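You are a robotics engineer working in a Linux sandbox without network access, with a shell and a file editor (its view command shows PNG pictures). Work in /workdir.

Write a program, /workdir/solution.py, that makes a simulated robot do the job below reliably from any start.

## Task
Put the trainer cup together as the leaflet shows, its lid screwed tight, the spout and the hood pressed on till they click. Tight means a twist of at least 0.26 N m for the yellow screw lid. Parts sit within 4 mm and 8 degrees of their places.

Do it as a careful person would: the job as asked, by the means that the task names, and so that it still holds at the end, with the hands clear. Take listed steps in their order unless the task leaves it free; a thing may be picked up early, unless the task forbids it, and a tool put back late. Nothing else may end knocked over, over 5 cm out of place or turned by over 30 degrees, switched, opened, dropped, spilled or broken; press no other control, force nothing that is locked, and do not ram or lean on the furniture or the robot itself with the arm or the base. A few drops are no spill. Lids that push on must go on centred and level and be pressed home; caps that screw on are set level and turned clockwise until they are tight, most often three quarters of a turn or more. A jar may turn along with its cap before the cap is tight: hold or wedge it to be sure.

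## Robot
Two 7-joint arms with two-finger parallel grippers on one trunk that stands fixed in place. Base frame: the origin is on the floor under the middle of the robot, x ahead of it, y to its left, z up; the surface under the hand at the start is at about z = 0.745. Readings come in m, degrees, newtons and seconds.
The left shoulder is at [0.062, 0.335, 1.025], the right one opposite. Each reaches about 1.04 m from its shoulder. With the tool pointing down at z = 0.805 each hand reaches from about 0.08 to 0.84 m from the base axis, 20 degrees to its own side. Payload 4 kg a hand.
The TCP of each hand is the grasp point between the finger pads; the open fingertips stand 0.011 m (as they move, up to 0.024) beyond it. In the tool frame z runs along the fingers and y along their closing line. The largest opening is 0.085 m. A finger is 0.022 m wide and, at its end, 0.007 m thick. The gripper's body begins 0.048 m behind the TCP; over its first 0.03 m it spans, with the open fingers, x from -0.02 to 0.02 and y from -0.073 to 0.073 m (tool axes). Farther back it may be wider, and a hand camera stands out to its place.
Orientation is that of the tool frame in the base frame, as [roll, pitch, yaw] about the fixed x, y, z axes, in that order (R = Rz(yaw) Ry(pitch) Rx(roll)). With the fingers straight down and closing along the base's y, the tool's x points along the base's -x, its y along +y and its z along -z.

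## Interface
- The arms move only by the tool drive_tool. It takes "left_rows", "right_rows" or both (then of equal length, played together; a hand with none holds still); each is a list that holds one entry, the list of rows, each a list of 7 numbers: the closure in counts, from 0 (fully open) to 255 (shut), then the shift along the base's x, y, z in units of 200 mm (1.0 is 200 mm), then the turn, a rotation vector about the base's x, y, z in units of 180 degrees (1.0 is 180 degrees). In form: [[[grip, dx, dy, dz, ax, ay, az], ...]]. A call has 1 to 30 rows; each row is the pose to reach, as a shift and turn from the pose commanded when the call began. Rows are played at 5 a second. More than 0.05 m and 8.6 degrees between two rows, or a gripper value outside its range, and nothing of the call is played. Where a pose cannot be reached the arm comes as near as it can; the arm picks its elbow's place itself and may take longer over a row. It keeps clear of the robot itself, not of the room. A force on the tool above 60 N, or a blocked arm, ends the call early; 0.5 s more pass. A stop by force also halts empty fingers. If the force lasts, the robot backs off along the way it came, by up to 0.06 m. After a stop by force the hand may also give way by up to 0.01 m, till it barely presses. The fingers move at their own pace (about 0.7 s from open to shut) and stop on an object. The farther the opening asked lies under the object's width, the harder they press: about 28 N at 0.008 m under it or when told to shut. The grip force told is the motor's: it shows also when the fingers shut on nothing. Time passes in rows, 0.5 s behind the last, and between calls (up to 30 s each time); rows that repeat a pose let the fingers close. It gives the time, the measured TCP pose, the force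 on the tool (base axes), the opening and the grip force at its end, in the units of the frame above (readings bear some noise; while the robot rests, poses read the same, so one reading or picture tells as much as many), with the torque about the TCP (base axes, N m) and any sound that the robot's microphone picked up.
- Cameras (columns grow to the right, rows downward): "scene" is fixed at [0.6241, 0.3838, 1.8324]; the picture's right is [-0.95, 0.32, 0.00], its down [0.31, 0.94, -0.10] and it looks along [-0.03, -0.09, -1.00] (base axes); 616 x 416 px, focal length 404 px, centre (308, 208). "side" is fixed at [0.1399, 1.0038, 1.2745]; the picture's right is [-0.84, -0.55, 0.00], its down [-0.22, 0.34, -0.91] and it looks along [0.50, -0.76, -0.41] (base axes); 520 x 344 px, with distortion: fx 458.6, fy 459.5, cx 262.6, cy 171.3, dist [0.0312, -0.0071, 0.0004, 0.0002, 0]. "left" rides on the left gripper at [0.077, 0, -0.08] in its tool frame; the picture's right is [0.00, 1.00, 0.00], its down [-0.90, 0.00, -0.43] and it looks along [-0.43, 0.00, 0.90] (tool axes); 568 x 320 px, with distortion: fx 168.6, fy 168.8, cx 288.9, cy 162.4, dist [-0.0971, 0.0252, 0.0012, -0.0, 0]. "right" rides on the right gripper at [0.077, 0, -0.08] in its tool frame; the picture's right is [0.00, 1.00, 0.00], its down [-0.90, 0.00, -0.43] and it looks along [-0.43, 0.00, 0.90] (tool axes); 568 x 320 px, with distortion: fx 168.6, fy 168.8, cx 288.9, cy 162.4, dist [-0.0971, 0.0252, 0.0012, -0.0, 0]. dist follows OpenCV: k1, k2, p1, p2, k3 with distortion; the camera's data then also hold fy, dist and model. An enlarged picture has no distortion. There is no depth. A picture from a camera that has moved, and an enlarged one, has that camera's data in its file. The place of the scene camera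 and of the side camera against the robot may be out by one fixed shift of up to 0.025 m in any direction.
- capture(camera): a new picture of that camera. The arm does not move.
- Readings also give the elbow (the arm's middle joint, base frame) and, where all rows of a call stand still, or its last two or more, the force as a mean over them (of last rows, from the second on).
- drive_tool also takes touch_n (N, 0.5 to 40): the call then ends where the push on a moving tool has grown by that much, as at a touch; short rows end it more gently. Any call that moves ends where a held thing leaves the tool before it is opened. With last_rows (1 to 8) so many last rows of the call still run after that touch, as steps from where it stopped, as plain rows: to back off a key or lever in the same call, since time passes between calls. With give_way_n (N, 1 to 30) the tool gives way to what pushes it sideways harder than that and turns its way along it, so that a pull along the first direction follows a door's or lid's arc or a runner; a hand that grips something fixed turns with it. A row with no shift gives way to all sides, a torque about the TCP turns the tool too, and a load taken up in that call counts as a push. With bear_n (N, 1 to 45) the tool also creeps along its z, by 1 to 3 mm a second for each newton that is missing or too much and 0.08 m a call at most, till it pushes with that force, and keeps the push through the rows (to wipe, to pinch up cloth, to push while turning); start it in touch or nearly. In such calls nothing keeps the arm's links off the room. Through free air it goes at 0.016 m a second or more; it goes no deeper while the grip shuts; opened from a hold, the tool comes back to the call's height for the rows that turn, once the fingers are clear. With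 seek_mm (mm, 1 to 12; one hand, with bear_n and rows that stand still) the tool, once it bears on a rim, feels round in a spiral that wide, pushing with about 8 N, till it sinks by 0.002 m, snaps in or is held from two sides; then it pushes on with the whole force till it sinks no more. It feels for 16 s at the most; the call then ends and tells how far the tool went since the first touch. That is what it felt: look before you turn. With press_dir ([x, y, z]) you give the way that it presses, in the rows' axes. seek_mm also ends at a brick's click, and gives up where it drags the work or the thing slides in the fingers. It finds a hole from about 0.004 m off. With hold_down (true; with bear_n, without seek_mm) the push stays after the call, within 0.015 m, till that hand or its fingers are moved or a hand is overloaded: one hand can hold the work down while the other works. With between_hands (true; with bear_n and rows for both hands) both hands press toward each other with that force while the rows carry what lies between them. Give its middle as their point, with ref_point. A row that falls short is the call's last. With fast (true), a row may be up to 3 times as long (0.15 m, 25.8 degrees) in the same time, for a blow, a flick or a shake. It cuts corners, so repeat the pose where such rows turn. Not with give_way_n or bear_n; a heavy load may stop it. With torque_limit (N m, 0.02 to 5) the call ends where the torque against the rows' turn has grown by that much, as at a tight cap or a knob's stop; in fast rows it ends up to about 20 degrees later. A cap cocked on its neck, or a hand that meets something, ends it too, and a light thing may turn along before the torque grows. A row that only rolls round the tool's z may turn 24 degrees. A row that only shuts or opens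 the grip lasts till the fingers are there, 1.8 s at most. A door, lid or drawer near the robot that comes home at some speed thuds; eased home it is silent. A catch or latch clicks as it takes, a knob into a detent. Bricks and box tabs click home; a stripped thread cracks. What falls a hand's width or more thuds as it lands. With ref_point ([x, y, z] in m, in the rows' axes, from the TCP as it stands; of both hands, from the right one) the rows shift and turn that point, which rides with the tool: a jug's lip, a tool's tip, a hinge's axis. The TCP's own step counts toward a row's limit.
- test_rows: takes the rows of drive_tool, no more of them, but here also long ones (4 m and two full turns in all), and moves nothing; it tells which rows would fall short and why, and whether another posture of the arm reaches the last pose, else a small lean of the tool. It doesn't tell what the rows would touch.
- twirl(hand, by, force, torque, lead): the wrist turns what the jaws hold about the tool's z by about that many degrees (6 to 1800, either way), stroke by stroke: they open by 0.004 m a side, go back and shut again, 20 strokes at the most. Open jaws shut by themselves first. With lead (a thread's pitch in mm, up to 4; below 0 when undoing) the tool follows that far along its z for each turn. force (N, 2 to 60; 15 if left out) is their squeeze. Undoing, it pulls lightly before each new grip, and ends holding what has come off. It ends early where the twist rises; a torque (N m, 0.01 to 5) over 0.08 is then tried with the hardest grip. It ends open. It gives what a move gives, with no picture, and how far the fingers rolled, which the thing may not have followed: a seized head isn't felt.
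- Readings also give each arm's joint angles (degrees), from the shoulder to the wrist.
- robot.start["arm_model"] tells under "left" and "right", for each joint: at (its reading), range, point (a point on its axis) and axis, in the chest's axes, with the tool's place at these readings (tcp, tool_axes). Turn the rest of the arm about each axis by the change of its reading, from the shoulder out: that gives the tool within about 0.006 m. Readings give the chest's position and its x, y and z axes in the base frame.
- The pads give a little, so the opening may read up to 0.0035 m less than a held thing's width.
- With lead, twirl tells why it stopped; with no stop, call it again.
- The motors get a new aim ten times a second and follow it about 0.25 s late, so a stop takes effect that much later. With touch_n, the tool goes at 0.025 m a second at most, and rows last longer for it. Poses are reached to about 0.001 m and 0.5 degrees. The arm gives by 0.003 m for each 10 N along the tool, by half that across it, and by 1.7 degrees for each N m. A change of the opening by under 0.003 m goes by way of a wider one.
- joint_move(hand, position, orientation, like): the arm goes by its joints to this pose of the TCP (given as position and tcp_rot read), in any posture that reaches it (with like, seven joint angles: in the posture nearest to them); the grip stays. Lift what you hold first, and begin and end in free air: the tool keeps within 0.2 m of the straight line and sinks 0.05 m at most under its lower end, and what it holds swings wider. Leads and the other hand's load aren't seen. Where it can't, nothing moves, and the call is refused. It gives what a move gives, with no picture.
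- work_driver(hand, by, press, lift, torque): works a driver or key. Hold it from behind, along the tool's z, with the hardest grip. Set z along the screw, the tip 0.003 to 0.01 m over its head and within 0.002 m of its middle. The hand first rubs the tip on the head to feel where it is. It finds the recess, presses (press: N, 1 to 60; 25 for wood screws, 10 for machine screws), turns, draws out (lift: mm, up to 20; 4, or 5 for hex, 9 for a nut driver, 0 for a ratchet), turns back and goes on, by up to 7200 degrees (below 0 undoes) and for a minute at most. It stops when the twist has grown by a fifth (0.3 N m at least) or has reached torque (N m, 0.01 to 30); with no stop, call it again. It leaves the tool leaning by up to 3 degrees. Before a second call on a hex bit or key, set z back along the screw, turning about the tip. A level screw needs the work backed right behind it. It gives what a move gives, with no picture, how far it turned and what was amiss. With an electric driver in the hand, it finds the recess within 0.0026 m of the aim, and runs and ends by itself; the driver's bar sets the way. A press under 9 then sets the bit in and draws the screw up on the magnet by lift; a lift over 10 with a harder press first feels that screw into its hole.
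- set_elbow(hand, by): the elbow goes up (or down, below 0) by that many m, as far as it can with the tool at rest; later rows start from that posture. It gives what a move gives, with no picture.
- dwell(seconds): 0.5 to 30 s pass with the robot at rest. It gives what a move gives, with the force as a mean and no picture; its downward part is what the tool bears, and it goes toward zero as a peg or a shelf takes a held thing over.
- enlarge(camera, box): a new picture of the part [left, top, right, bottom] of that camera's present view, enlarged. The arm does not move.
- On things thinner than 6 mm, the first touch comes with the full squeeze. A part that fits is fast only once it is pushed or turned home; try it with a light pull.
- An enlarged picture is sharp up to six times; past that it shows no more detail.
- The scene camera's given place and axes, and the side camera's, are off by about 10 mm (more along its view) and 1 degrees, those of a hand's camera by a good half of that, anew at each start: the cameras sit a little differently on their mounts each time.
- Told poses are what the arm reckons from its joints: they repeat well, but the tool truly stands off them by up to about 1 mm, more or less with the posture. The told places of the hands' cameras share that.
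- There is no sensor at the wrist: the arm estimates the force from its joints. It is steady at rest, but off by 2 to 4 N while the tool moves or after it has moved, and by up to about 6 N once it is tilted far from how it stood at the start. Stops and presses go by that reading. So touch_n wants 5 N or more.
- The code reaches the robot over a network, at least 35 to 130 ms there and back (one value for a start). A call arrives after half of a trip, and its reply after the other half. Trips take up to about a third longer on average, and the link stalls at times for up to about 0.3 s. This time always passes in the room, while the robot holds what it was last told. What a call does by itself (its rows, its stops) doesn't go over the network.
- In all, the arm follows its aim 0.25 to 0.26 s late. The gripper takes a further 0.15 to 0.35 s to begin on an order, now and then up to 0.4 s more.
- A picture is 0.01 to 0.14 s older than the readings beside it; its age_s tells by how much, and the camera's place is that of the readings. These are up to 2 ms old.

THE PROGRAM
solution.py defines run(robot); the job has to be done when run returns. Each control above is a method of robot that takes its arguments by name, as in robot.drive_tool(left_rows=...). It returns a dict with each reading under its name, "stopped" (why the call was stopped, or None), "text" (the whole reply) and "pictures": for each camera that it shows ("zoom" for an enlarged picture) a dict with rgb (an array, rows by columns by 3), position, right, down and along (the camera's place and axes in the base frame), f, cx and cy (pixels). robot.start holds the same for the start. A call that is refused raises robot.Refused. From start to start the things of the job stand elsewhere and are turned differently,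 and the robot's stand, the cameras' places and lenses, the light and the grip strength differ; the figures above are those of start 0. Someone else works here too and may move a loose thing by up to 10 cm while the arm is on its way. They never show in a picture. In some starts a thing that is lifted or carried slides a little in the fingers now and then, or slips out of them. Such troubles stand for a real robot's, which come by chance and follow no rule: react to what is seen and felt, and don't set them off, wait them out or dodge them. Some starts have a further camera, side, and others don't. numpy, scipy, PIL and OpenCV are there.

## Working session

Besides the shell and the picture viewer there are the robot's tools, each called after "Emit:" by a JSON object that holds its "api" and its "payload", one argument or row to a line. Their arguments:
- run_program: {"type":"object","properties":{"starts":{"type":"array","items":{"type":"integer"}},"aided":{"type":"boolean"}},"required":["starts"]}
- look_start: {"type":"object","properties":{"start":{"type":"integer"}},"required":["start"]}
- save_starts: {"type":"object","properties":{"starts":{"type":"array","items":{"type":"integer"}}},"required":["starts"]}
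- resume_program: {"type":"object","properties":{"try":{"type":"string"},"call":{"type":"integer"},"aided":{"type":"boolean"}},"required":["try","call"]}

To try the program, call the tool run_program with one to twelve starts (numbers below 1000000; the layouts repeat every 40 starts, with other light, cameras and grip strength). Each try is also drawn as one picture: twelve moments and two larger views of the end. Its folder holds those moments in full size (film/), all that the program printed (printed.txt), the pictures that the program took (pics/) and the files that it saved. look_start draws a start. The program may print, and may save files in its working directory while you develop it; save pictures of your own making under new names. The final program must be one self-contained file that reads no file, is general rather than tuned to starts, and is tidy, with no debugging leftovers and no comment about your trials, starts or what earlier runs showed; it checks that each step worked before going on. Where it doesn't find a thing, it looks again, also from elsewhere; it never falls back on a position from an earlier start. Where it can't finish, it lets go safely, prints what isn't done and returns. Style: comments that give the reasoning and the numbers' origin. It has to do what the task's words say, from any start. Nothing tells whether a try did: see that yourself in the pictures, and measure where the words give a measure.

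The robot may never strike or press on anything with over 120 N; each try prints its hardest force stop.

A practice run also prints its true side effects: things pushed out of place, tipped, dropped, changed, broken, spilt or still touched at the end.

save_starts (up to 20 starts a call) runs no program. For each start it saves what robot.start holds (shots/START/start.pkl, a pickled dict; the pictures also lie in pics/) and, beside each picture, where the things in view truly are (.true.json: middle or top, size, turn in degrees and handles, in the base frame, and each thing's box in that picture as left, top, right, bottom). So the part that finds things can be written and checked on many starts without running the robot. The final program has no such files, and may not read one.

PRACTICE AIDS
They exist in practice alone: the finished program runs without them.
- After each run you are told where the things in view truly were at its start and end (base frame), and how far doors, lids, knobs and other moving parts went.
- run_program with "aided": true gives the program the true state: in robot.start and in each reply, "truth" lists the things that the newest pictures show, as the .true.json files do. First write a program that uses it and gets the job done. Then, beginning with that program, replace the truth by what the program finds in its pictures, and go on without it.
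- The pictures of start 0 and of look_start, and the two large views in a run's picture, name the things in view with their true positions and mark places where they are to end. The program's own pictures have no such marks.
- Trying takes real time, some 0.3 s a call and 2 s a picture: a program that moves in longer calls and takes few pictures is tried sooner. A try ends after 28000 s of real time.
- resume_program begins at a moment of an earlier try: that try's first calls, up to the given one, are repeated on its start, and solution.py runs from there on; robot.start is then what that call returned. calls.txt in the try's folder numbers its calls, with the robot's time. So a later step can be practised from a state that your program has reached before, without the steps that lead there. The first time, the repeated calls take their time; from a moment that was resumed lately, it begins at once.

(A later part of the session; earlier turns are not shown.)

```bash
cd /workdir && cat dev/p1_vision.py dev/p2_find.py
```

```text
"""Puts the trainer cup together as its leaflet shows.

The left hand stands the cup on a free patch of the table and brings it the handle ring, the
basket, the straw, the seal, the lid, the spout and the hood. The right hand's camera watches
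from the side, and the right hand holds the cup while the lid is screwed on. All places come
from laying the parts' known outlines on the hand cameras' pictures.
"""
import cv2
import numpy as np
from scipy.spatial.transform import Rotation

MM = 0.001
TABLE = 0.745                       # height of the table top, from the robot's description
TRAY, RIM = 4 * MM, 12 * MM         # a tray's floor and rim, above the table
UP = np.array([0.0, 0.0, 1.0])


class Trouble(Exception):
    """A step that did not work."""


# ---------------------------------------------------------------- poses (4 x 4 matrices)

def pose(position=(0, 0, 0), axes=np.eye(3)):
    T = np.eye(4)
    T[:3, :3], T[:3, 3] = axes, position
    return T


def turn(vector):
    """Rotation matrix of a rotation vector in degrees."""
    return cv2.Rodrigues(np.radians(np.asarray(vector, float)))[0]


def turn_vector(axes):
    return Rotation.from_matrix(axes).as_rotvec(degrees=True)


def moved(T, shift=(0, 0, 0), vector=(0, 0, 0), about=None):
    """T turned about a point (its origin, if none is given) and shifted, in the outer axes."""
    R, about = turn(vector), T[:3, 3] if about is None else about
    return pose(about + R @ (T[:3, 3] - about) + shift, R @ T[:3, :3])


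def carry(T, points):
    return np.asarray(points) @ T[:3, :3].T + T[:3, 3]


def inverse(T):
    return pose(-T[:3, :3].T @ T[:3, 3], T[:3, :3].T)


def distance(a, b):
    """Between two places, as seen from above."""
    return float(np.hypot(a[0] - b[0], a[1] - b[1]))


def heading(vector):
    return np.degrees(np.arctan2(vector[1], vector[0]))


def wrap(angle, period=360):
    return (angle + period / 2) % period - period / 2


def lean(T):
    """Degrees between a thing's axis and the vertical."""
    return np.degrees(np.arccos(np.clip(T[2, 2], -1, 1)))


def righting(T):
    """The rotation vector that stands a thing's axis upright by the shortest way."""
    axis = np.cross(T[:3, 2], UP)
    return axis / max(np.linalg.norm(axis), 1e-9) * lean(T)


def tool_axes(bearing, tilt=0.0):
    """Fingers down with the camera toward `bearing`, then swung out that way by `tilt`."""
    return turn([0, 0, bearing]) @ turn([0, -tilt, 0]) @ np.diag([1.0, -1.0, -1.0])


class Body:
    """Anything with a pose, in the base frame or in that of the body that carries it."""

    def __init__(self):
        self.pose, self.carrier, self.pivot = np.eye(4), None, np.zeros(3)

    def place(self):
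        return self.pose if self.carrier is None else self.carrier.place() @ self.pose

    def position(self):
        return self.place()[:3, 3]

    def put(self, T, carrier=None):
        self.pose, self.carrier = T if carrier is None else inverse(carrier.place()) @ T, carrier


# ---------------------------------------------------------------- the parts

def circles(*profile):
    """Points on coaxial circles, each given as (radius, height) in mm."""
    a = np.linspace(0, 2 * np.pi, 60, endpoint=False)
    return np.vstack([np.c_[r * np.cos(a), r * np.sin(a), np.full_like(a, z)] for r, z in profile]) * MM


def handles(*outline):
    """One stretch of both handles: an (x, z) outline in mm, 17 mm wide."""
    return [np.array([(side * x, y, z) for x, z in outline for y in (-8.5, 8.5)]) * MM for side in (1, -1)]


class Part(Body):
    """A part as convex pieces about its z axis, with its foot at z = 0.

    colour  a polygon round its colour (see View.chroma), or None if it has none
    grip    its width where it is held, and how high above its foot the fingertips end (mm)
    seat    the height of its foot above the table once it is in its place (mm)
    bore    the two ends of a hole that shows the background
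    """

    def __init__(self, name, colour, pieces, grip, seat, bore=()):
        super().__init__()
        self.name, self.pieces, self.bore, self.seat = name, pieces, list(bore), seat * MM
        self.width, self.tips = np.array(grip) * MM
        self.points = np.vstack(pieces)
        self.height = self.points[:, 2].max()
        self.radius = np.hypot(*self.points[:, :2].T).max()
        self.pivot = UP * (self.tips + 4 * MM)
        self.known = False
        self.colour = None
        if colour:
            self.colour = cv2.fillPoly(np.zeros((800, 800), np.uint8), [np.int32(np.add(colour, 4) * 100)], 1)

    def middle(self):
        return carry(self.place(), UP * self.height / 2)


# The shapes are measured on enlarged side pictures of the parts. The seats follow from them: the
# ring lies on the cup's shoulder, the basket's flange on its neck, the straw's collar on the
# basket's floor, the seal on the flange, the lid on the seal, the spout and the hood on the lid.
CUP = Part("cup", [(-.16, -.06), (-2.5, -.25), (-2.5, -1.5), (-.16, -1.5)],
           [circles((28.2, 0), (29, 1), (29, 84), (28, 85)), circles((24, 85), (24, 108))], (48.5, 91), 0)
RING = Part("handle ring", [(.32, .13), (.38, .4), (.45, .75), (.47, 3), (1.3, 3), (1.3, .3)],
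            [circles((30, 48.5), (30, 55.5)), *handles((29, 48.5), (29, 56), (50, 56), (60, 46), (47, 48.5)),
             *handles((52, 43), (60, 46), (60, 9), (52, 11)), *handles((60, 9), (52, 0), (45, 0), (45, 7), (52, 11))],
            (60, 46), 36.3, [circles((25.3, 48.5)), circles((25.3, 55.5))])
BASKET = Part("fruit basket", [(-.06, .25), (-1.8, .6), (-1.8, 3), (-.06, 3)],
              [circles((17.5, 0), (19, 1.5), (19, 54.3)), circles((24, 54.3), (24, 62.3), (23.3, 63))], (48, 54), 53.7)
STRAW = Part("straw", None, [circles((5.6, 0), (5.6, 129)), circles((12, 48), (12, 52))], (11.2, 112), 8)
SEAL = Part("seal ring", [(.2, .03), (.24, -.17), (1.3, -.65), (1.3, .1), (.5, .1)],
            [circles((15.3, 0), (16.3, 1), (16.3, 5.8)), circles((24, 5.8), (24, 12))], (48, 5), 111,
            [circles((13, 0)), circles((13, 12))])
LID = Part("screw lid", [(-.02, .5), (.15, .5), (.24, .95), (.29, 1.35), (.38, 1.6), (.38, 3.5), (-.02, 3.5)],
           [circles((29.3, 0), (29.3, 31.3), (28.6, 32)), circles((23.7, 32), (23.7, 38)), circles((10.4, 38), (10.4, 44))],
           (58.6, 15), 95)
SPOUT = Part("spout", [(-.3, -.04), (-3, -.15), (-3, .4), (-.3, .15)],
             [circles((14.2, 0), (14.2, 14), (5.6, 19)), circles((5.6, 19), (5.3, 36))], (11, 20.5), 127)
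HOOD = Part("hood", [(.0, -.15), (.2, -.15), (1.1, -.6), (1.1, -1.5), (.0, -1.5)],
            [circles((27, 0), (27, 31), (24.5, 39), (17, 44.5), (1, 46))], (54, 15), 127)
PARTS = [CUP, RING, BASKET, STRAW, SEAL, LID, SPOUT, HOOD]      # in the leaflet's order
WOOD = np.array([0.18, 0.27])       # the table's colour, where white is (0, 0)


# ---------------------------------------------------------------- pictures

def sample(image, uv):
    uv = np.asarray(uv, np.float32)
    return cv2.remap(image, uv[..., 0], uv[..., 1], cv2.INTER_LINEAR, borderMode=cv2.BORDER_REPLICATE)


def grown(mask, pixels):
    disc = cv2.getStructuringElement(cv2.MORPH_ELLIPSE, (2 * pixels + 1,) * 2)
    return cv2.dilate(np.uint8(mask), disc) > 0


def hull(uv):
    """Indices of the convex hull's corners, its sides and their outward normals."""
    corners = cv2.convexHull(uv.astype(np.float32), returnPoints=False)[:, 0]
    sides = np.roll(uv[corners], -1, 0) - uv[corners]
    normals = sides[:, ::-1] * (1, -1) / np.maximum(np.hypot(*sides.T), 1e-9)[:, None]
    return corners, sides, normals


def outside_by(uv, region):
    """Pixels by which points lie outside the convex hull of `region`; below 0 inside it."""
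    corners, _, normals = hull(region)
    return (uv @ normals.T - (region[corners] * normals).sum(1)).max(1)


def level_grid(low, high, step, height):
    """Points of a level plane, x along the rows and y down the columns."""
    x, y = np.meshgrid(np.arange(low[0], high[0], step), np.arange(low[1], high[1], step))
    return np.dstack([x, y, np.full_like(x, height)])


def camera_pose(picture):
    axes = np.column_stack([picture[key] for key in ("right", "down", "along")])
    return pose(picture["position"], Rotation.from_matrix(axes).as_matrix())


class Camera(Body):
    """A hand camera's errors: its true pose in the frame of the told one, and its colour cast."""

    def __init__(self):
        super().__init__()
        self.cast = np.zeros(2)

    def balance(self, views):
        """Takes the cast from the table, which is most of what is warm in colour."""
        colours = np.vstack([view.chroma()[::3, ::3].reshape(-1, 2) for view in views])
        self.cast = self.cast + np.median(colours[(colours > 0.08).all(1)], 0) - WOOD
        for view in views:
            view.masks.clear()


class View:
    """One enlarged, and so undistorted, picture. `fingers` are blocks that may hide things."""

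    def __init__(self, picture, camera, fingers):
        self.camera, self.fingers, self.told = camera, fingers, camera_pose(picture)
        self.f, self.centre = picture["f"], np.array([picture["cx"], picture["cy"]]) - 0.5
        self.rgb = cv2.GaussianBlur(picture["rgb"].astype(np.float32), (0, 0), 0.9)
        self.size = np.array(self.rgb.shape[1::-1])
        self.masks = {}

    def local(self, points):
        return carry(inverse(self.told @ self.camera.pose), points)

    def project(self, points):
        local = self.local(points)
        return local[..., :2] / np.maximum(local[..., 2:], 0.01) * self.f + self.centre

    def point_at(self, uv, height):
        """Where a pixel's ray meets the level plane at that height."""
        place = self.told @ self.camera.pose
        ray = place[:3, :3] @ np.append((np.asarray(uv) - self.centre) / self.f, 1)
        return place[:3, 3] + ray * (height - place[2, 3]) / min(ray[2], -1e-3)

    def shows(self, uv, border=0):
        return ((uv >= border) & (uv <= self.size - 1 - border)).all(-1)

    def at(self, image, points):
        """An image's values at a grid of points in the room; 0 beyond the picture."""
        uv = self.project(points)
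        return sample(np.float32(image), uv) * self.shows(uv)

    def chroma(self):
        """log(R/G) and log(G/B): a colour that shade and exposure hardly change."""
        light = np.log(self.rgb + 8)
        return (light[..., :2] - light[..., 1:] - self.camera.cast).astype(np.float32)

    def mask(self, part):
        """1 where the picture has the part's colour."""
        if part not in self.masks:
            a, b = np.moveaxis(np.clip((self.chroma() + 4) * 100, 0, 799).astype(int), -1, 0)
            self.masks[part] = np.float32(part.colour[b, a] & (self.rgb.max(-1) > 28))
        return self.masks[part]

    def wood(self):
        a, b = np.moveaxis(cv2.blur(self.chroma(), (3, 3)) - WOOD, -1, 0)
        return (a > -0.08) & (a < 0.2) & (b > -0.14) & (b < 0.35)

    def silhouette(self, part, T):
        def filled(points):
            uv = np.int32(np.clip(self.project(carry(T, points)), -2e4, 2e4) * 8)
            return cv2.fillConvexPoly(np.zeros(self.size[::-1], np.uint8), cv2.convexHull(uv), 1, shift=3) > 0
        first, *others = [filled(piece) for piece in part.pieces]
        solid = np.any([first, *others], 0)
        if part.bore:
            solid &= ~(filled(part.bore[0]) & filled(part.bore[1]))
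        return solid | np.any(others, 0) if part is RING else solid

    def outline(self, part):
        """Points of the part's visible outline (in its own frame), their pixels and outward normals."""
        T = part.place()
        flat = [self.project(carry(T, piece)) for piece in part.pieces + part.bore]
        solid, bore = flat[:len(part.pieces)], flat[len(part.pieces):]
        found = []
        for i, (piece, uv) in enumerate(zip(part.pieces + part.bore, flat)):
            corners, sides, normals = hull(uv)
            ends = np.cumsum(np.hypot(*sides.T))
            along = np.linspace(0, ends[-1], int(np.clip(ends[-1] / 4, 12, 150)), endpoint=False)
            k = np.searchsorted(ends, along, "right")
            share = (1 - (ends[k] - along) / np.hypot(*sides[k].T))[:, None]
            points = piece[corners[k]] * (1 - share) + piece[np.roll(corners, -1)[k]] * share
            pixels, normals = self.project(carry(T, points)), normals[k]
            keep = self.shows(pixels, 3)
            if i < len(solid):
                covers = solid[:i] + solid[i + 1:]
            else:
                normals, covers = -normals, solid[1:] if part is RING else []
                keep &= outside_by(pixels, bore[len(flat) - 1 - i]) < 0
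            for region in covers:
                keep &= outside_by(pixels + normals, region) > 0.3
            found.append((points[keep], pixels[keep], normals[keep]))
        points, pixels, normals = (np.vstack(column) for column in zip(*found))
        depth, keep = self.local(carry(T, points))[:, 2], np.ones(len(points), bool)
        others = [carry(p.place(), piece) for p in PARTS if p.known and p is not part for piece in p.pieces]
        for block in self.fingers + others:
            nearest = self.local(block)[:, 2].min()
            if nearest > 0.01 and len(points):
                keep &= (depth < nearest) | (outside_by(pixels, self.project(block)) > 3)
        return points[keep], pixels[keep], normals[keep]

    def edges(self, part, pixels, normals, reach):
        """How far along each normal the part's true edge lies, and whether there is one.

        The colour picks the right edge; the steepest change of light then places it, which
        blur and the colour limits do not bias.
        """
        if not len(pixels):
            return np.zeros(0), np.zeros(0, bool)
        steps = np.arange(-reach - 3, reach + 4)
        at = pixels[:, None] + normals[:, None] * steps[:, None]
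        light = sample(self.rgb, at)
        slope = np.linalg.norm(light[:, 2:] - light[:, :-2], axis=-1)
        score = slope[:, 2:-2] / (1 + (steps[3:-3] / reach) ** 2)
        score = score * (slope[:, 2:-2] >= np.maximum(slope[:, 1:-3], slope[:, 3:-1]))
        if part.colour is not None:
            own = sample(self.mask(part), at)
            score = score * np.clip(np.maximum(own[:, :-6], own[:, 1:-5]) - own[:, 6:], 0, 1)
        best = score.argmax(1)
        rows = np.arange(len(best))
        before, peak, after = (slope[rows, best + k] for k in (1, 2, 3))
        fraction = 0.5 * (after - before) / np.maximum(2 * peak - before - after, 1e-3)
        return best - reach + np.clip(fraction, -1, 1), score[rows, best] > 3


def spread(shift=0.0, turns=0.0):
    """How far a pose may be off: along (mm) and about (degrees) its carrier's three axes."""
    return np.r_[np.broadcast_to(shift, 3) * MM, np.broadcast_to(turns, 3)]


def fit(sightings, unknown, reaches=(8, 4, 2, 1)):
    """Moves the bodies in `unknown` (body: spread) till the outlines lie on the pictures' edges.

    A sighting is a view and a part. Edges are sought within each of `reaches` (mm) in turn.
    Returns, for each sighting, the share of its outline that fits.
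    """
    starts = {body: body.pose for body in unknown}
    scales = np.concatenate(list(unknown.values()))
    free = np.flatnonzero(scales)

    def apply(x):
        change = np.zeros(len(scales))
        change[free] = x * scales[free]
        for (body, start), step in zip(starts.items(), change.reshape(-1, 6)):
            body.pose = moved(start, step[:3], step[3:], carry(start, body.pivot))

    def misses(x):
        apply(x)
        return [((view.project(carry(part.place(), points)) * normals).sum(1) - goal) / sigma
                for (view, part), (points, normals, goal, sigma) in zip(sightings, matches)]

    x = np.zeros(len(free))
    for reach in reaches:
        matches, counts, worth, scale = [], [], [], []
        for view, part in sightings:
            pixel = max(view.local(part.middle())[2], 0.03) / view.f
            points, pixels, normals = view.outline(part)
            offset, seen = view.edges(part, pixels, normals, int(max(3, reach * MM / pixel)))
            sigma = np.hypot(0.5, 0.15 * MM / pixel)    # an edge is good to half a pixel, a shape to 0.15 mm
            matches.append((points[seen], normals[seen], ((pixels * normals).sum(1) + offset)[seen], sigma))
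            counts.append(len(points))
            worth += [30 / max(len(points), 30)] * seen.sum()   # neighbours err alike: 30 count at most
            scale += [max(1.5, 0.25 * reach * MM / pixel / sigma)] * seen.sum()
        miss = np.concatenate(misses(x))
        J = np.column_stack([np.concatenate(misses(x + step)) - miss for step in np.eye(len(x)) * 1e-3]) / 1e-3
        step = np.zeros(len(x))
        for loosen in (4, 3, 2, 1.5, 1, 1):             # stray edges lose their say bit by bit
            weight = np.array(worth) / (1 + ((miss + J @ step) / (np.array(scale) * loosen)) ** 2) ** 2
            step = -np.linalg.solve(J.T @ (J * weight[:, None]) + np.eye(len(x)), J.T @ (weight * miss) + x)
        x = x + step
        apply(x)
    return [np.sum(np.abs(miss) < 2.5) / max(count, 15) for miss, count in zip(misses(x), counts)]


# ---------------------------------------------------------------- finding loose parts

def table_spread(part):
    """A loose part stands on the table or a tray; the seal and the ring may lean on a rim."""
    tilt = {SEAL: 8, RING: 2}.get(part, 0.2)
    return spread((15, 15, 3), (tilt, tilt, 15 if part is RING else 0))


def candidates(view, part):
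    """Poses that would explain a patch of the part's colour, each with its overlap (0 to 1)."""
    mask = view.mask(part) > 0
    count, labels = cv2.connectedComponents(np.uint8(grown(mask, 2)))
    labels *= mask
    found = []
    for label in np.flatnonzero(np.bincount(labels.ravel(), minlength=count)[1:] > 25) + 1:
        patch = labels == label
        centre = np.argwhere(patch).mean(0)[::-1]
        spot = view.point_at(centre, TABLE + part.height / 2)
        best = (0, None)
        for yaw in range(0, 180, 12) if part is RING else [0]:
            T = pose([*spot[:2], TABLE + TRAY / 2], turn([0, 0, yaw]))
            for _ in range(2):
                shape = view.silhouette(part, T)
                if not 0.3 < patch.sum() / max(shape.sum(), 1) < 2:
                    break
                T = moved(T, spot - view.point_at(np.argwhere(shape).mean(0)[::-1], spot[2]))
            else:
                shape = view.silhouette(part, T)
                best = max(best, ((shape & patch).sum() / (shape | patch).sum(), T), key=lambda c: c[0])
                continue
            break
        if best[0] > 0.35:
            found.append(best)
    return found


def straw_candidates(views):
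    """The straw has no colour, but all views see its bore at one place: a dark dot in a light ring."""
    grid = level_grid((0.25, -0.3), (0.95, 0.9), 1.5 * MM, TABLE + TRAY + STRAW.height)
    dots, seen = [], []
    for view in views:
        light = np.log(view.rgb.min(-1) + 8)
        ring = np.min([view.at(light, grid + step) for step in circles((4.8, 0))[::8]], 0)
        dots.append(cv2.dilate(np.clip(ring - view.at(light, grid), 0, 0.5), np.ones((5, 5))))
        seen.append(view.shows(view.project(grid), 8))
    score = (np.sqrt(dots) * seen).sum(0) / np.maximum(np.sum(seen, 0), min(2, len(views)))
    score, found = cv2.blur(score, (5, 5)), []
    for _ in range(5):
        row, column = np.unravel_index(score.argmax(), score.shape)
        found.append(pose([*grid[row, column, :2], TABLE + TRAY]))
        cv2.circle(score, (int(column), int(row)), 8, 0, -1)
    return found


def in_sight(views, part):
    return [(view, part) for view in views if view.shows(view.project(part.middle()), 5)]


def locate(part, views, near=None):
    """Finds a loose part in the views, within 15 cm of `near` if that is given.

    The leaflet's drawings have the parts' colours too, but neither their outlines nor, taken
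    to stand on the table, the same place in different views.
    """
    if part is STRAW:
        guesses = straw_candidates(views)
    else:
        guesses = [T for view in views for _, T in sorted(candidates(view, part), key=lambda c: -c[0])[:3]]
    best = (0, part.pose, part.carrier)
    for T in guesses:
        part.put(T)
        sightings = in_sight(views, part)
        if sightings and (near is None or distance(T[:3, 3], near) < 0.15):
            shares = fit(sightings, {part: table_spread(part)}, (4, 2, 1) if part is STRAW else (8, 4, 2))
            if max(shares) > 0.5 and np.mean(shares) > best[0]:
                best = (np.mean(shares), part.pose, None)
    _, part.pose, part.carrier = best
    part.known |= best[0] > 0
    return best[0] > 0
```

```bash
cd /workdir && cat dev/p3_arm.py dev/trace.py dev/build.sh
```

```text
# ---------------------------------------------------------------- the arms

OPEN = 0.0853                       # the opening at 0 counts; it falls evenly to nothing at 255
WRIST = 0.31                        # from the TCP back to the wrist joint (arm model)
REACH = (0.26, 0.715)               # shoulder to wrist, with 2 cm to spare on both elbow limits


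def fingertip(opening):
    """How far the fingertips stand beyond the TCP: they swing on links 57 mm long."""
    return 0.011 + np.sqrt(0.0567 ** 2 - (opening / 2 - 0.005) ** 2) - 0.0425


def block(spans, step):
    """Points that fill a box, given by its x, y and z spans in mm."""
    axes = [np.linspace(a, b, int(np.ceil(abs(b - a) / step)) + 1) for a, b in spans]
    return np.stack(np.meshgrid(*axes), -1).reshape(-1, 3) * MM


def finger_blocks(opening, step=99):
    """Pad, stiffener and link of each finger, in the tool frame."""
    w, e = opening / 2 / MM, fingertip(opening) / MM
    return [block((x, np.multiply(y, side), z), step) for side in (1, -1) for x, y, z in (
        ((-11, 11), (w, w + 7), (e - 38, e)), ((-8, 8), (w + 7, w + 13), (e - 45, e - 7)),
        ((-18, 18), (w, w + 31), (e - 62, e - 40)))]


# The gripper's body, the wrist, the camera and its housing, each a few mm larger than it is.
HAND = np.vstack([block(spans, 25) for spans in (
    ((-23, 23), (-78, 78), (-97, -47)), ((-60, 45), (-48, 48), (-180, -84)),
    ((45, 103), (-17, 17), (-120, -84)), ((45, 84), (-49, 49), (-175, -140)))])


def hand_points(opening):
    return np.vstack([HAND, *finger_blocks(opening, 8)])


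def column(points):
    """An upright cylinder round the points: x, y, radius, top. Obstacles are kept as these."""
    centre = (points.min(0) + points.max(0)) / 2
    return [*centre[:2], np.hypot(*(points - centre)[:, :2].T).max(), points[:, 2].max()]


def gaps(points, columns):
    """For each point and column: how far the point is beside it, and how far above it."""
    x, y, radius, top = np.reshape(columns, (-1, 4)).T
    return np.hypot(points[:, :1] - x, points[:, 1:2] - y) - radius, points[:, 2:] - top


def bearing_of(T):
    """The bearing of tool_axes, read from the closing line, which stays about level."""
    return heading(T[:3, 1]) + 90


class Arm(Body):
    """One arm. `pose` is where its TCP was measured, `goal` where it was last sent."""

    def __init__(self, robot, hand):
        super().__init__()
        self.robot, self.hand, self.camera = robot, hand, Camera()
        self.readings, self.sounds, self.closure, self.other = {}, [], 0, None
        self.note(robot.start)
        self.goal = self.pose
        self.lens = robot.start["pictures"][hand]
        self.mount = inverse(self.pose) @ camera_pose(self.lens)
        self.shoulder = np.add(robot.start["chest position"], robot.start["arm_model"][hand]["point"][1])
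        # The last joint reads 0 with the camera facing away from the shoulder. That tells which
        # way round the hand is wound; `bearing` keeps count of it from here on.
        roll = self.reading("joint angles")[6] * (-1 if hand == "left" else 1)
        self.bearing = heading(self.position() - self.shoulder) + roll
        self.bearing += wrap(bearing_of(self.pose) - self.bearing)

    def reading(self, name):
        return self.readings[f"{self.hand}_{name}"]

    def note(self, reply):
        if f"{self.hand}_position" in reply:
            self.readings = reply
            self.pose = pose(self.reading("position"),
                             Rotation.from_euler("xyz", self.reading("tcp_rot"), degrees=True).as_matrix())

    def call(self, control, **arguments):
        reply = getattr(self.robot, control)(**arguments)
        self.note(reply)
        self.other.note(reply)
        self.sounds += [line for line in reply["text"].splitlines() if line.startswith("heard")]
        return reply

    def aim(self, T):
        self.goal = T
        self.bearing += wrap(bearing_of(T) - self.bearing)

    def play(self, poses, **options):
        """Plays one row for each pose. Returns why it stopped early, or None."""
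        while poses:
            rows = []
            for T in poses[:30]:
                vector = turn_vector(T[:3, :3] @ self.goal[:3, :3].T)
                if np.linalg.norm(vector) > 155:        # a rotation vector flips over at 180
                    break
                rows.append([self.closure, *map(float, np.r_[(T - self.goal)[:3, 3] / 0.2, vector / 180])])
            reply = self.call("drive_tool", **{f"{self.hand}_rows": [rows]}, **options)
            if reply["stopped"]:
                self.aim(self.pose)
                return reply["stopped"]
            self.aim(poses[len(rows) - 1])
            poses = poses[len(rows):]
            if "bear_n" in options:                     # the aim has crept on: 0.3 mm for each N
                sunk = self.pose[2, 3] - 0.3 * MM * options["bear_n"] - self.goal[2, 3]
                self.goal, poses = moved(self.goal, UP * sunk), [moved(T, UP * sunk) for T in poses]
        return None

    def drive(self, *targets, step=45 * MM, rest=0, **options):
        """Straight lines through the targets, then `rest` rows to settle."""
        poses = []
        for target in targets:
            start = poses[-1] if poses else self.goal
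            shift, vector = (target - start)[:3, 3], turn_vector(target[:3, :3] @ start[:3, :3].T)
            count = int(np.ceil(max(np.linalg.norm(shift) / step, np.linalg.norm(vector) / 8.4, 0.1)))
            poses += [moved(start, shift * k / count, vector * k / count) for k in range(1, count + 1)]
        return self.play(poses + poses[-1:] * rest, **options)

    def move(self, *targets, **options):
        """A drive that nothing should stop."""
        stopped = self.drive(*targets, **options)
        if stopped:
            raise Trouble(f"the {self.hand} hand was {stopped}")

    def roll(self, angle, pace=20, rest=0, **options):
        """Turns the upright hand about its own axis, by `pace` degrees a row."""
        count = int(np.ceil(abs(angle) / pace + 1e-6))
        poses = [moved(self.goal, vector=-self.goal[:3, 2] * angle * k / count) for k in range(1, count + 1)]
        return self.play(poses + poses[-1:] * rest, **options)

    def set_fingers(self, opening, wait=True):
        self.closure = int(np.clip(round(255 * (1 - opening / OPEN)), 0, 255))
        if wait:
            self.play([self.goal] * 2)

    def holds(self, part):
        return abs(self.reading("opening") - part.width) < 3.5 * MM     # the pads give that much

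    def shortfall(self, T):
        """The level shift that would bring a pose within the arm's reach."""
        arm = carry(T, -WRIST * UP) - self.shoulder
        level = np.hypot(*arm[:2])
        near, far = np.sqrt(np.maximum(np.square(REACH) - arm[2] ** 2, 0))
        return np.append(arm[:2] / level, 0) * (np.clip(level, near, far) - level)

    def reaches(self, *poses):
        return not any(self.shortfall(T).any() for T in poses)

    def travel(self, target, columns, floor, rest=2):
        """Goes to the target with the hand and its load 2 cm above the floor and the columns."""
        points = np.vstack([hand_points(max(self.reading("opening"), OPEN * (1 - self.closure / 255)))]
                           + [carry(p.pose, p.points[::3]) for p in PARTS if p.carrier is self])
        middle = -10 if self.hand == "left" else 50     # of the bearings that the last joint allows
        swing = middle + wrap(bearing_of(target) - middle) - self.bearing
        shift = (target - self.goal)[:3, 3]
        tip = turn_vector(turn([0, 0, -swing]) @ target[:3, :3] @ self.goal[:3, :3].T)
        count = int(np.ceil(max(distance(shift, (0, 0)) / 0.04, np.hypot(swing, np.linalg.norm(tip)) / 8, 1)))
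        way, heights = [], []
        for t in np.linspace(0, 1, count + 1):
            T = moved(moved(self.goal, shift * t, tip * t), vector=UP * swing * t)
            way.append(moved(T, self.shortfall(T)))
            beside, above = gaps(carry(way[-1], points), columns)
            lowest = min(carry(T, points)[:, 2].min() - floor, above[beside < 0.03].min(initial=1))
            heights.append(T[2, 3] + 0.02 - lowest)
        heights[0], heights[-1] = max(heights[0], self.goal[2, 3]), max(heights[-1], target[2, 3])
        # Rise and sink only once, and beyond the first lift no steeper than 45 degrees.
        heights = np.minimum(np.maximum.accumulate(heights), np.maximum.accumulate(heights[::-1])[::-1])
        run = np.linspace(0, distance(shift, (0, 0)), count + 1)
        heights = (heights - np.abs(run - run[:, None])).max(1)
        way = [moved(T, UP * (height - T[2, 3])) for T, height in zip(way, heights)]
        self.move(*[moved(T, self.shortfall(T)) for T in way + [target]], rest=rest)

    def look(self, centre=None, radius=None):
        """A view of a ball, or of all that the camera sees. The arm must be at rest and free."""
        size = np.array(self.lens["rgb"].shape[1::-1])
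        box = np.r_[0, 0, size]
        if centre is not None:
            local = carry(inverse(self.pose @ self.mount @ self.camera.pose), centre)
            local = local + np.vstack([np.eye(3)[:2], -np.eye(3)[:2]]) * radius
            flat = np.clip(local[:, :2] / np.maximum(local[:, 2:], 0.01), -1.6, 1.6)
            square = (flat ** 2).sum(1, keepdims=True)
            k1, k2 = self.lens["dist"][:2]
            uv = flat * (1 + k1 * square + k2 * square ** 2) * self.lens["f"] + (self.lens["cx"], self.lens["cy"])
            half = size * np.clip((np.ptp(uv, axis=0) / size).max(), 1 / 6, 1) / 2
            middle = np.clip((uv.min(0) + uv.max(0)) / 2, half, size - half)
            box = np.r_[middle - half, middle + half]
        picture = self.call("enlarge", camera=self.hand, box=[int(v) for v in box])["pictures"]["zoom"]
        self.pose = camera_pose(picture) @ inverse(self.mount)      # steadier than the TCP's reading
        fingers = [carry(arm.pose, points) for arm in (self, self.other)
                   for points in finger_blocks(arm.reading("opening"))]
        return View(picture, self.camera, fingers)



# ================================================================ DEV TRACE (not in the final file)
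import pickle as _pk, time as _tm, traceback as _tb, os as _os
_N={'cup':'blue trainer cup','handle ring':'orange handle ring','fruit basket':'green fruit basket','straw':'white inner straw','seal ring':'pink seal ring','screw lid':'yellow screw lid','spout':'teal spout','hood':'purple hood'}
_T={}; _S={'clock':0,'n':0,'depth':0,'fits':0}; _LOG=open('trace.txt','w'); _FITS=[]
np.set_printoptions(precision=1,suppress=True,linewidth=220)
def _log(*a): print('%6.1f #%-3d'%(_S['clock'],_S['n']),' '*_S['depth'],*a,file=_LOG,flush=True)
def _nm(x):
    if isinstance(x,Part): return x.name
    if isinstance(x,np.ndarray): return str((x[:3,3]*1000).round())+' b%.0f'%bearing_of(x)+' t%.0f'%(180-lean(x)) if x.shape==(4,4) else str(x*1000)
    return repr(x)[:40]
class _Robot:
    def __init__(s,r): s._r=r; s.start=r.start; s.Refused=r.Refused
    def __getattr__(s,k):
        def f(**kw):
            try: r=getattr(s._r,k)(**kw)
            except s._r.Refused as e: _log('REFUSED',k,e); raise
            _S['n']+=1; _S['clock']=r.get('clock',_S['clock'])
            for t in r.get('truth') or []: _T[t['name']]=dict(t,n=_S['n'])
            notes=[l[:150] for l in r['text'].split('\n') if not l.startswith(('clock','left_','right_','chest','left joints allow','right joints allow','taken','stopped'))]
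            if k!='enlarge' and k!='dwell':
                h='left' if 'left_rows' in kw or kw.get('hand')=='left' else 'right'
                _log('.',k[:5],h[0],len(kw.get(h+'_rows',[[]])[0]),{a:b for a,b in kw.items() if a in('touch_n','bear_n','torque_limit')} or '',np.array(r[h+'_position'])*1000,'o%.1f g%.0f'%(r[h+'_opening']*1000,r[h+'_gripper_force']),'F',np.array(r[h+'_ft_force']),'q',np.array(r[h+'_joint angles']).round().astype(int),(r['stopped'] or '')[:90],notes or '')
            return r
        return f
def _err(p):
    t=_T.get(_N[p.name])
    if t is None or t['n']<_S['n']-5: return ''
    return 'err%s tilt %.1f/%s'%((p.middle()-t['centre'])*1000,lean(p.place()),t['tilt'])+(' yaw %.1f/%s'%(heading(p.place()[:3,0]),t['yaw']) if p in (RING,CUP) else '')
def _overlay(view,parts):
    im=np.clip(view.rgb,0,255).astype('u1').copy()
    for part in parts:
        p,uv,n=view.outline(part); o,seen=view.edges(part,uv,n,4)
        for q,a,s in zip(uv,o,seen):
            cv2.circle(im,tuple(map(int,q*8)),8,(0,255,0) if s and abs(a)<1.2 else (255,255,0) if s and abs(a)<2.5 else (255,0,0),-1,cv2.LINE_AA,3)
    return im
_fit=fit
def fit(sightings,unknown,reaches=(8,4,2,1)):
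    if _S.get('quiet'): return _fit(sightings,unknown,reaches)
    shares=_fit(sightings,unknown,reaches); _S['fits']+=1
    views=list(dict.fromkeys(v for v,_ in sightings))
    _log('FIT',_S['fits'],' '.join('%s%.2f'%(p.name.split()[-1][:2],s) for (v,p),s in zip(sightings,shares)))
    for b in unknown:
        if isinstance(b,Camera): _log('     cam',b.pose[:3,3]*1000,turn_vector(b.pose[:3,:3])*10)
        else: _log('     ',b.name,b.position()*1000,'lean %.1f'%lean(b.place()),_err(b),('held %s %s'%(carry(b.pose,b.pivot)*1000,np.degrees(b.pose[:2,2])) if isinstance(b.carrier,Arm) else ''))
    _os.makedirs('fits',exist_ok=True)
    cv2.imwrite('fits/%03d.jpg'%_S['fits'],np.hstack([cv2.copyMakeBorder(i,0,330-i.shape[0],0,0,0) for i in [_overlay(v,[p for w,p in sightings if w is v]) for v in views]])[...,::-1])
    return shares
_locate=locate
def locate(part,views,*a,**k):
    _S['quiet']=True
    try: r=_locate(part,views,*a,**k)
    finally: _S['quiet']=False
    _log('locate',part.name,r,part.position()*1000,'lean %.0f'%lean(part.place()),_err(part)); return r
_View=View.__init__
def _vi(s,picture,camera,fingers):
    _View(s,picture,camera,fingers)
    _FITS.append(dict(n=_S['n'],zoom=picture,mount=camera.pose,cast=camera.cast,fingers=fingers,truth=dict(_T),parts={p.name:p.place() for p in PARTS}))
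View.__init__=_vi
def _wrap(name):
    f=getattr(Job,name)
    def g(s,*a,**k):
        _log('>',name,*[_nm(x) for x in a if not isinstance(x,(list,View))]); _S['depth']+=1
        try:
            r=f(s,*a,**k)
        except Exception as e:
            _S['depth']-=1; _log('! ',name,repr(e)[:200]); raise
        _S['depth']-=1
        if r is not None and not isinstance(r,(list,View)): _log('<',name,_nm(r))
        return r
    setattr(Job,name,g)
for _k in ('explore','search','pick','plan_grip','close_on','stand','choose_site','bear_angle','offer','press','sits','join','screw','twist','park_right','recover','set_up_cup','find_cup'):
    if hasattr(Job,_k): _wrap(_k)
_run=run
def run(robot):
    t0=_tm.time()
    try: _run(_Robot(robot))
    except Exception: _log(_tb.format_exc()); print(_tb.format_exc()[-600:])
    _pk.dump(_FITS,open('views.pkl','wb')); print('real %.0f cpu %.0f'%(_tm.time()-t0,_tm.process_time()))
#!/bin/bash
cd /workdir/dev
if [ "$1" = final ]; then cat p1_vision.py p2_find.py p3_arm.py p4_job.py > ../solution.py
else cat p1_vision.py p2_find.py p3_arm.py p4_job.py trace.py > ../solution.py; fi
python3 -m py_compile ../solution.py && wc -l ../solution.py
```

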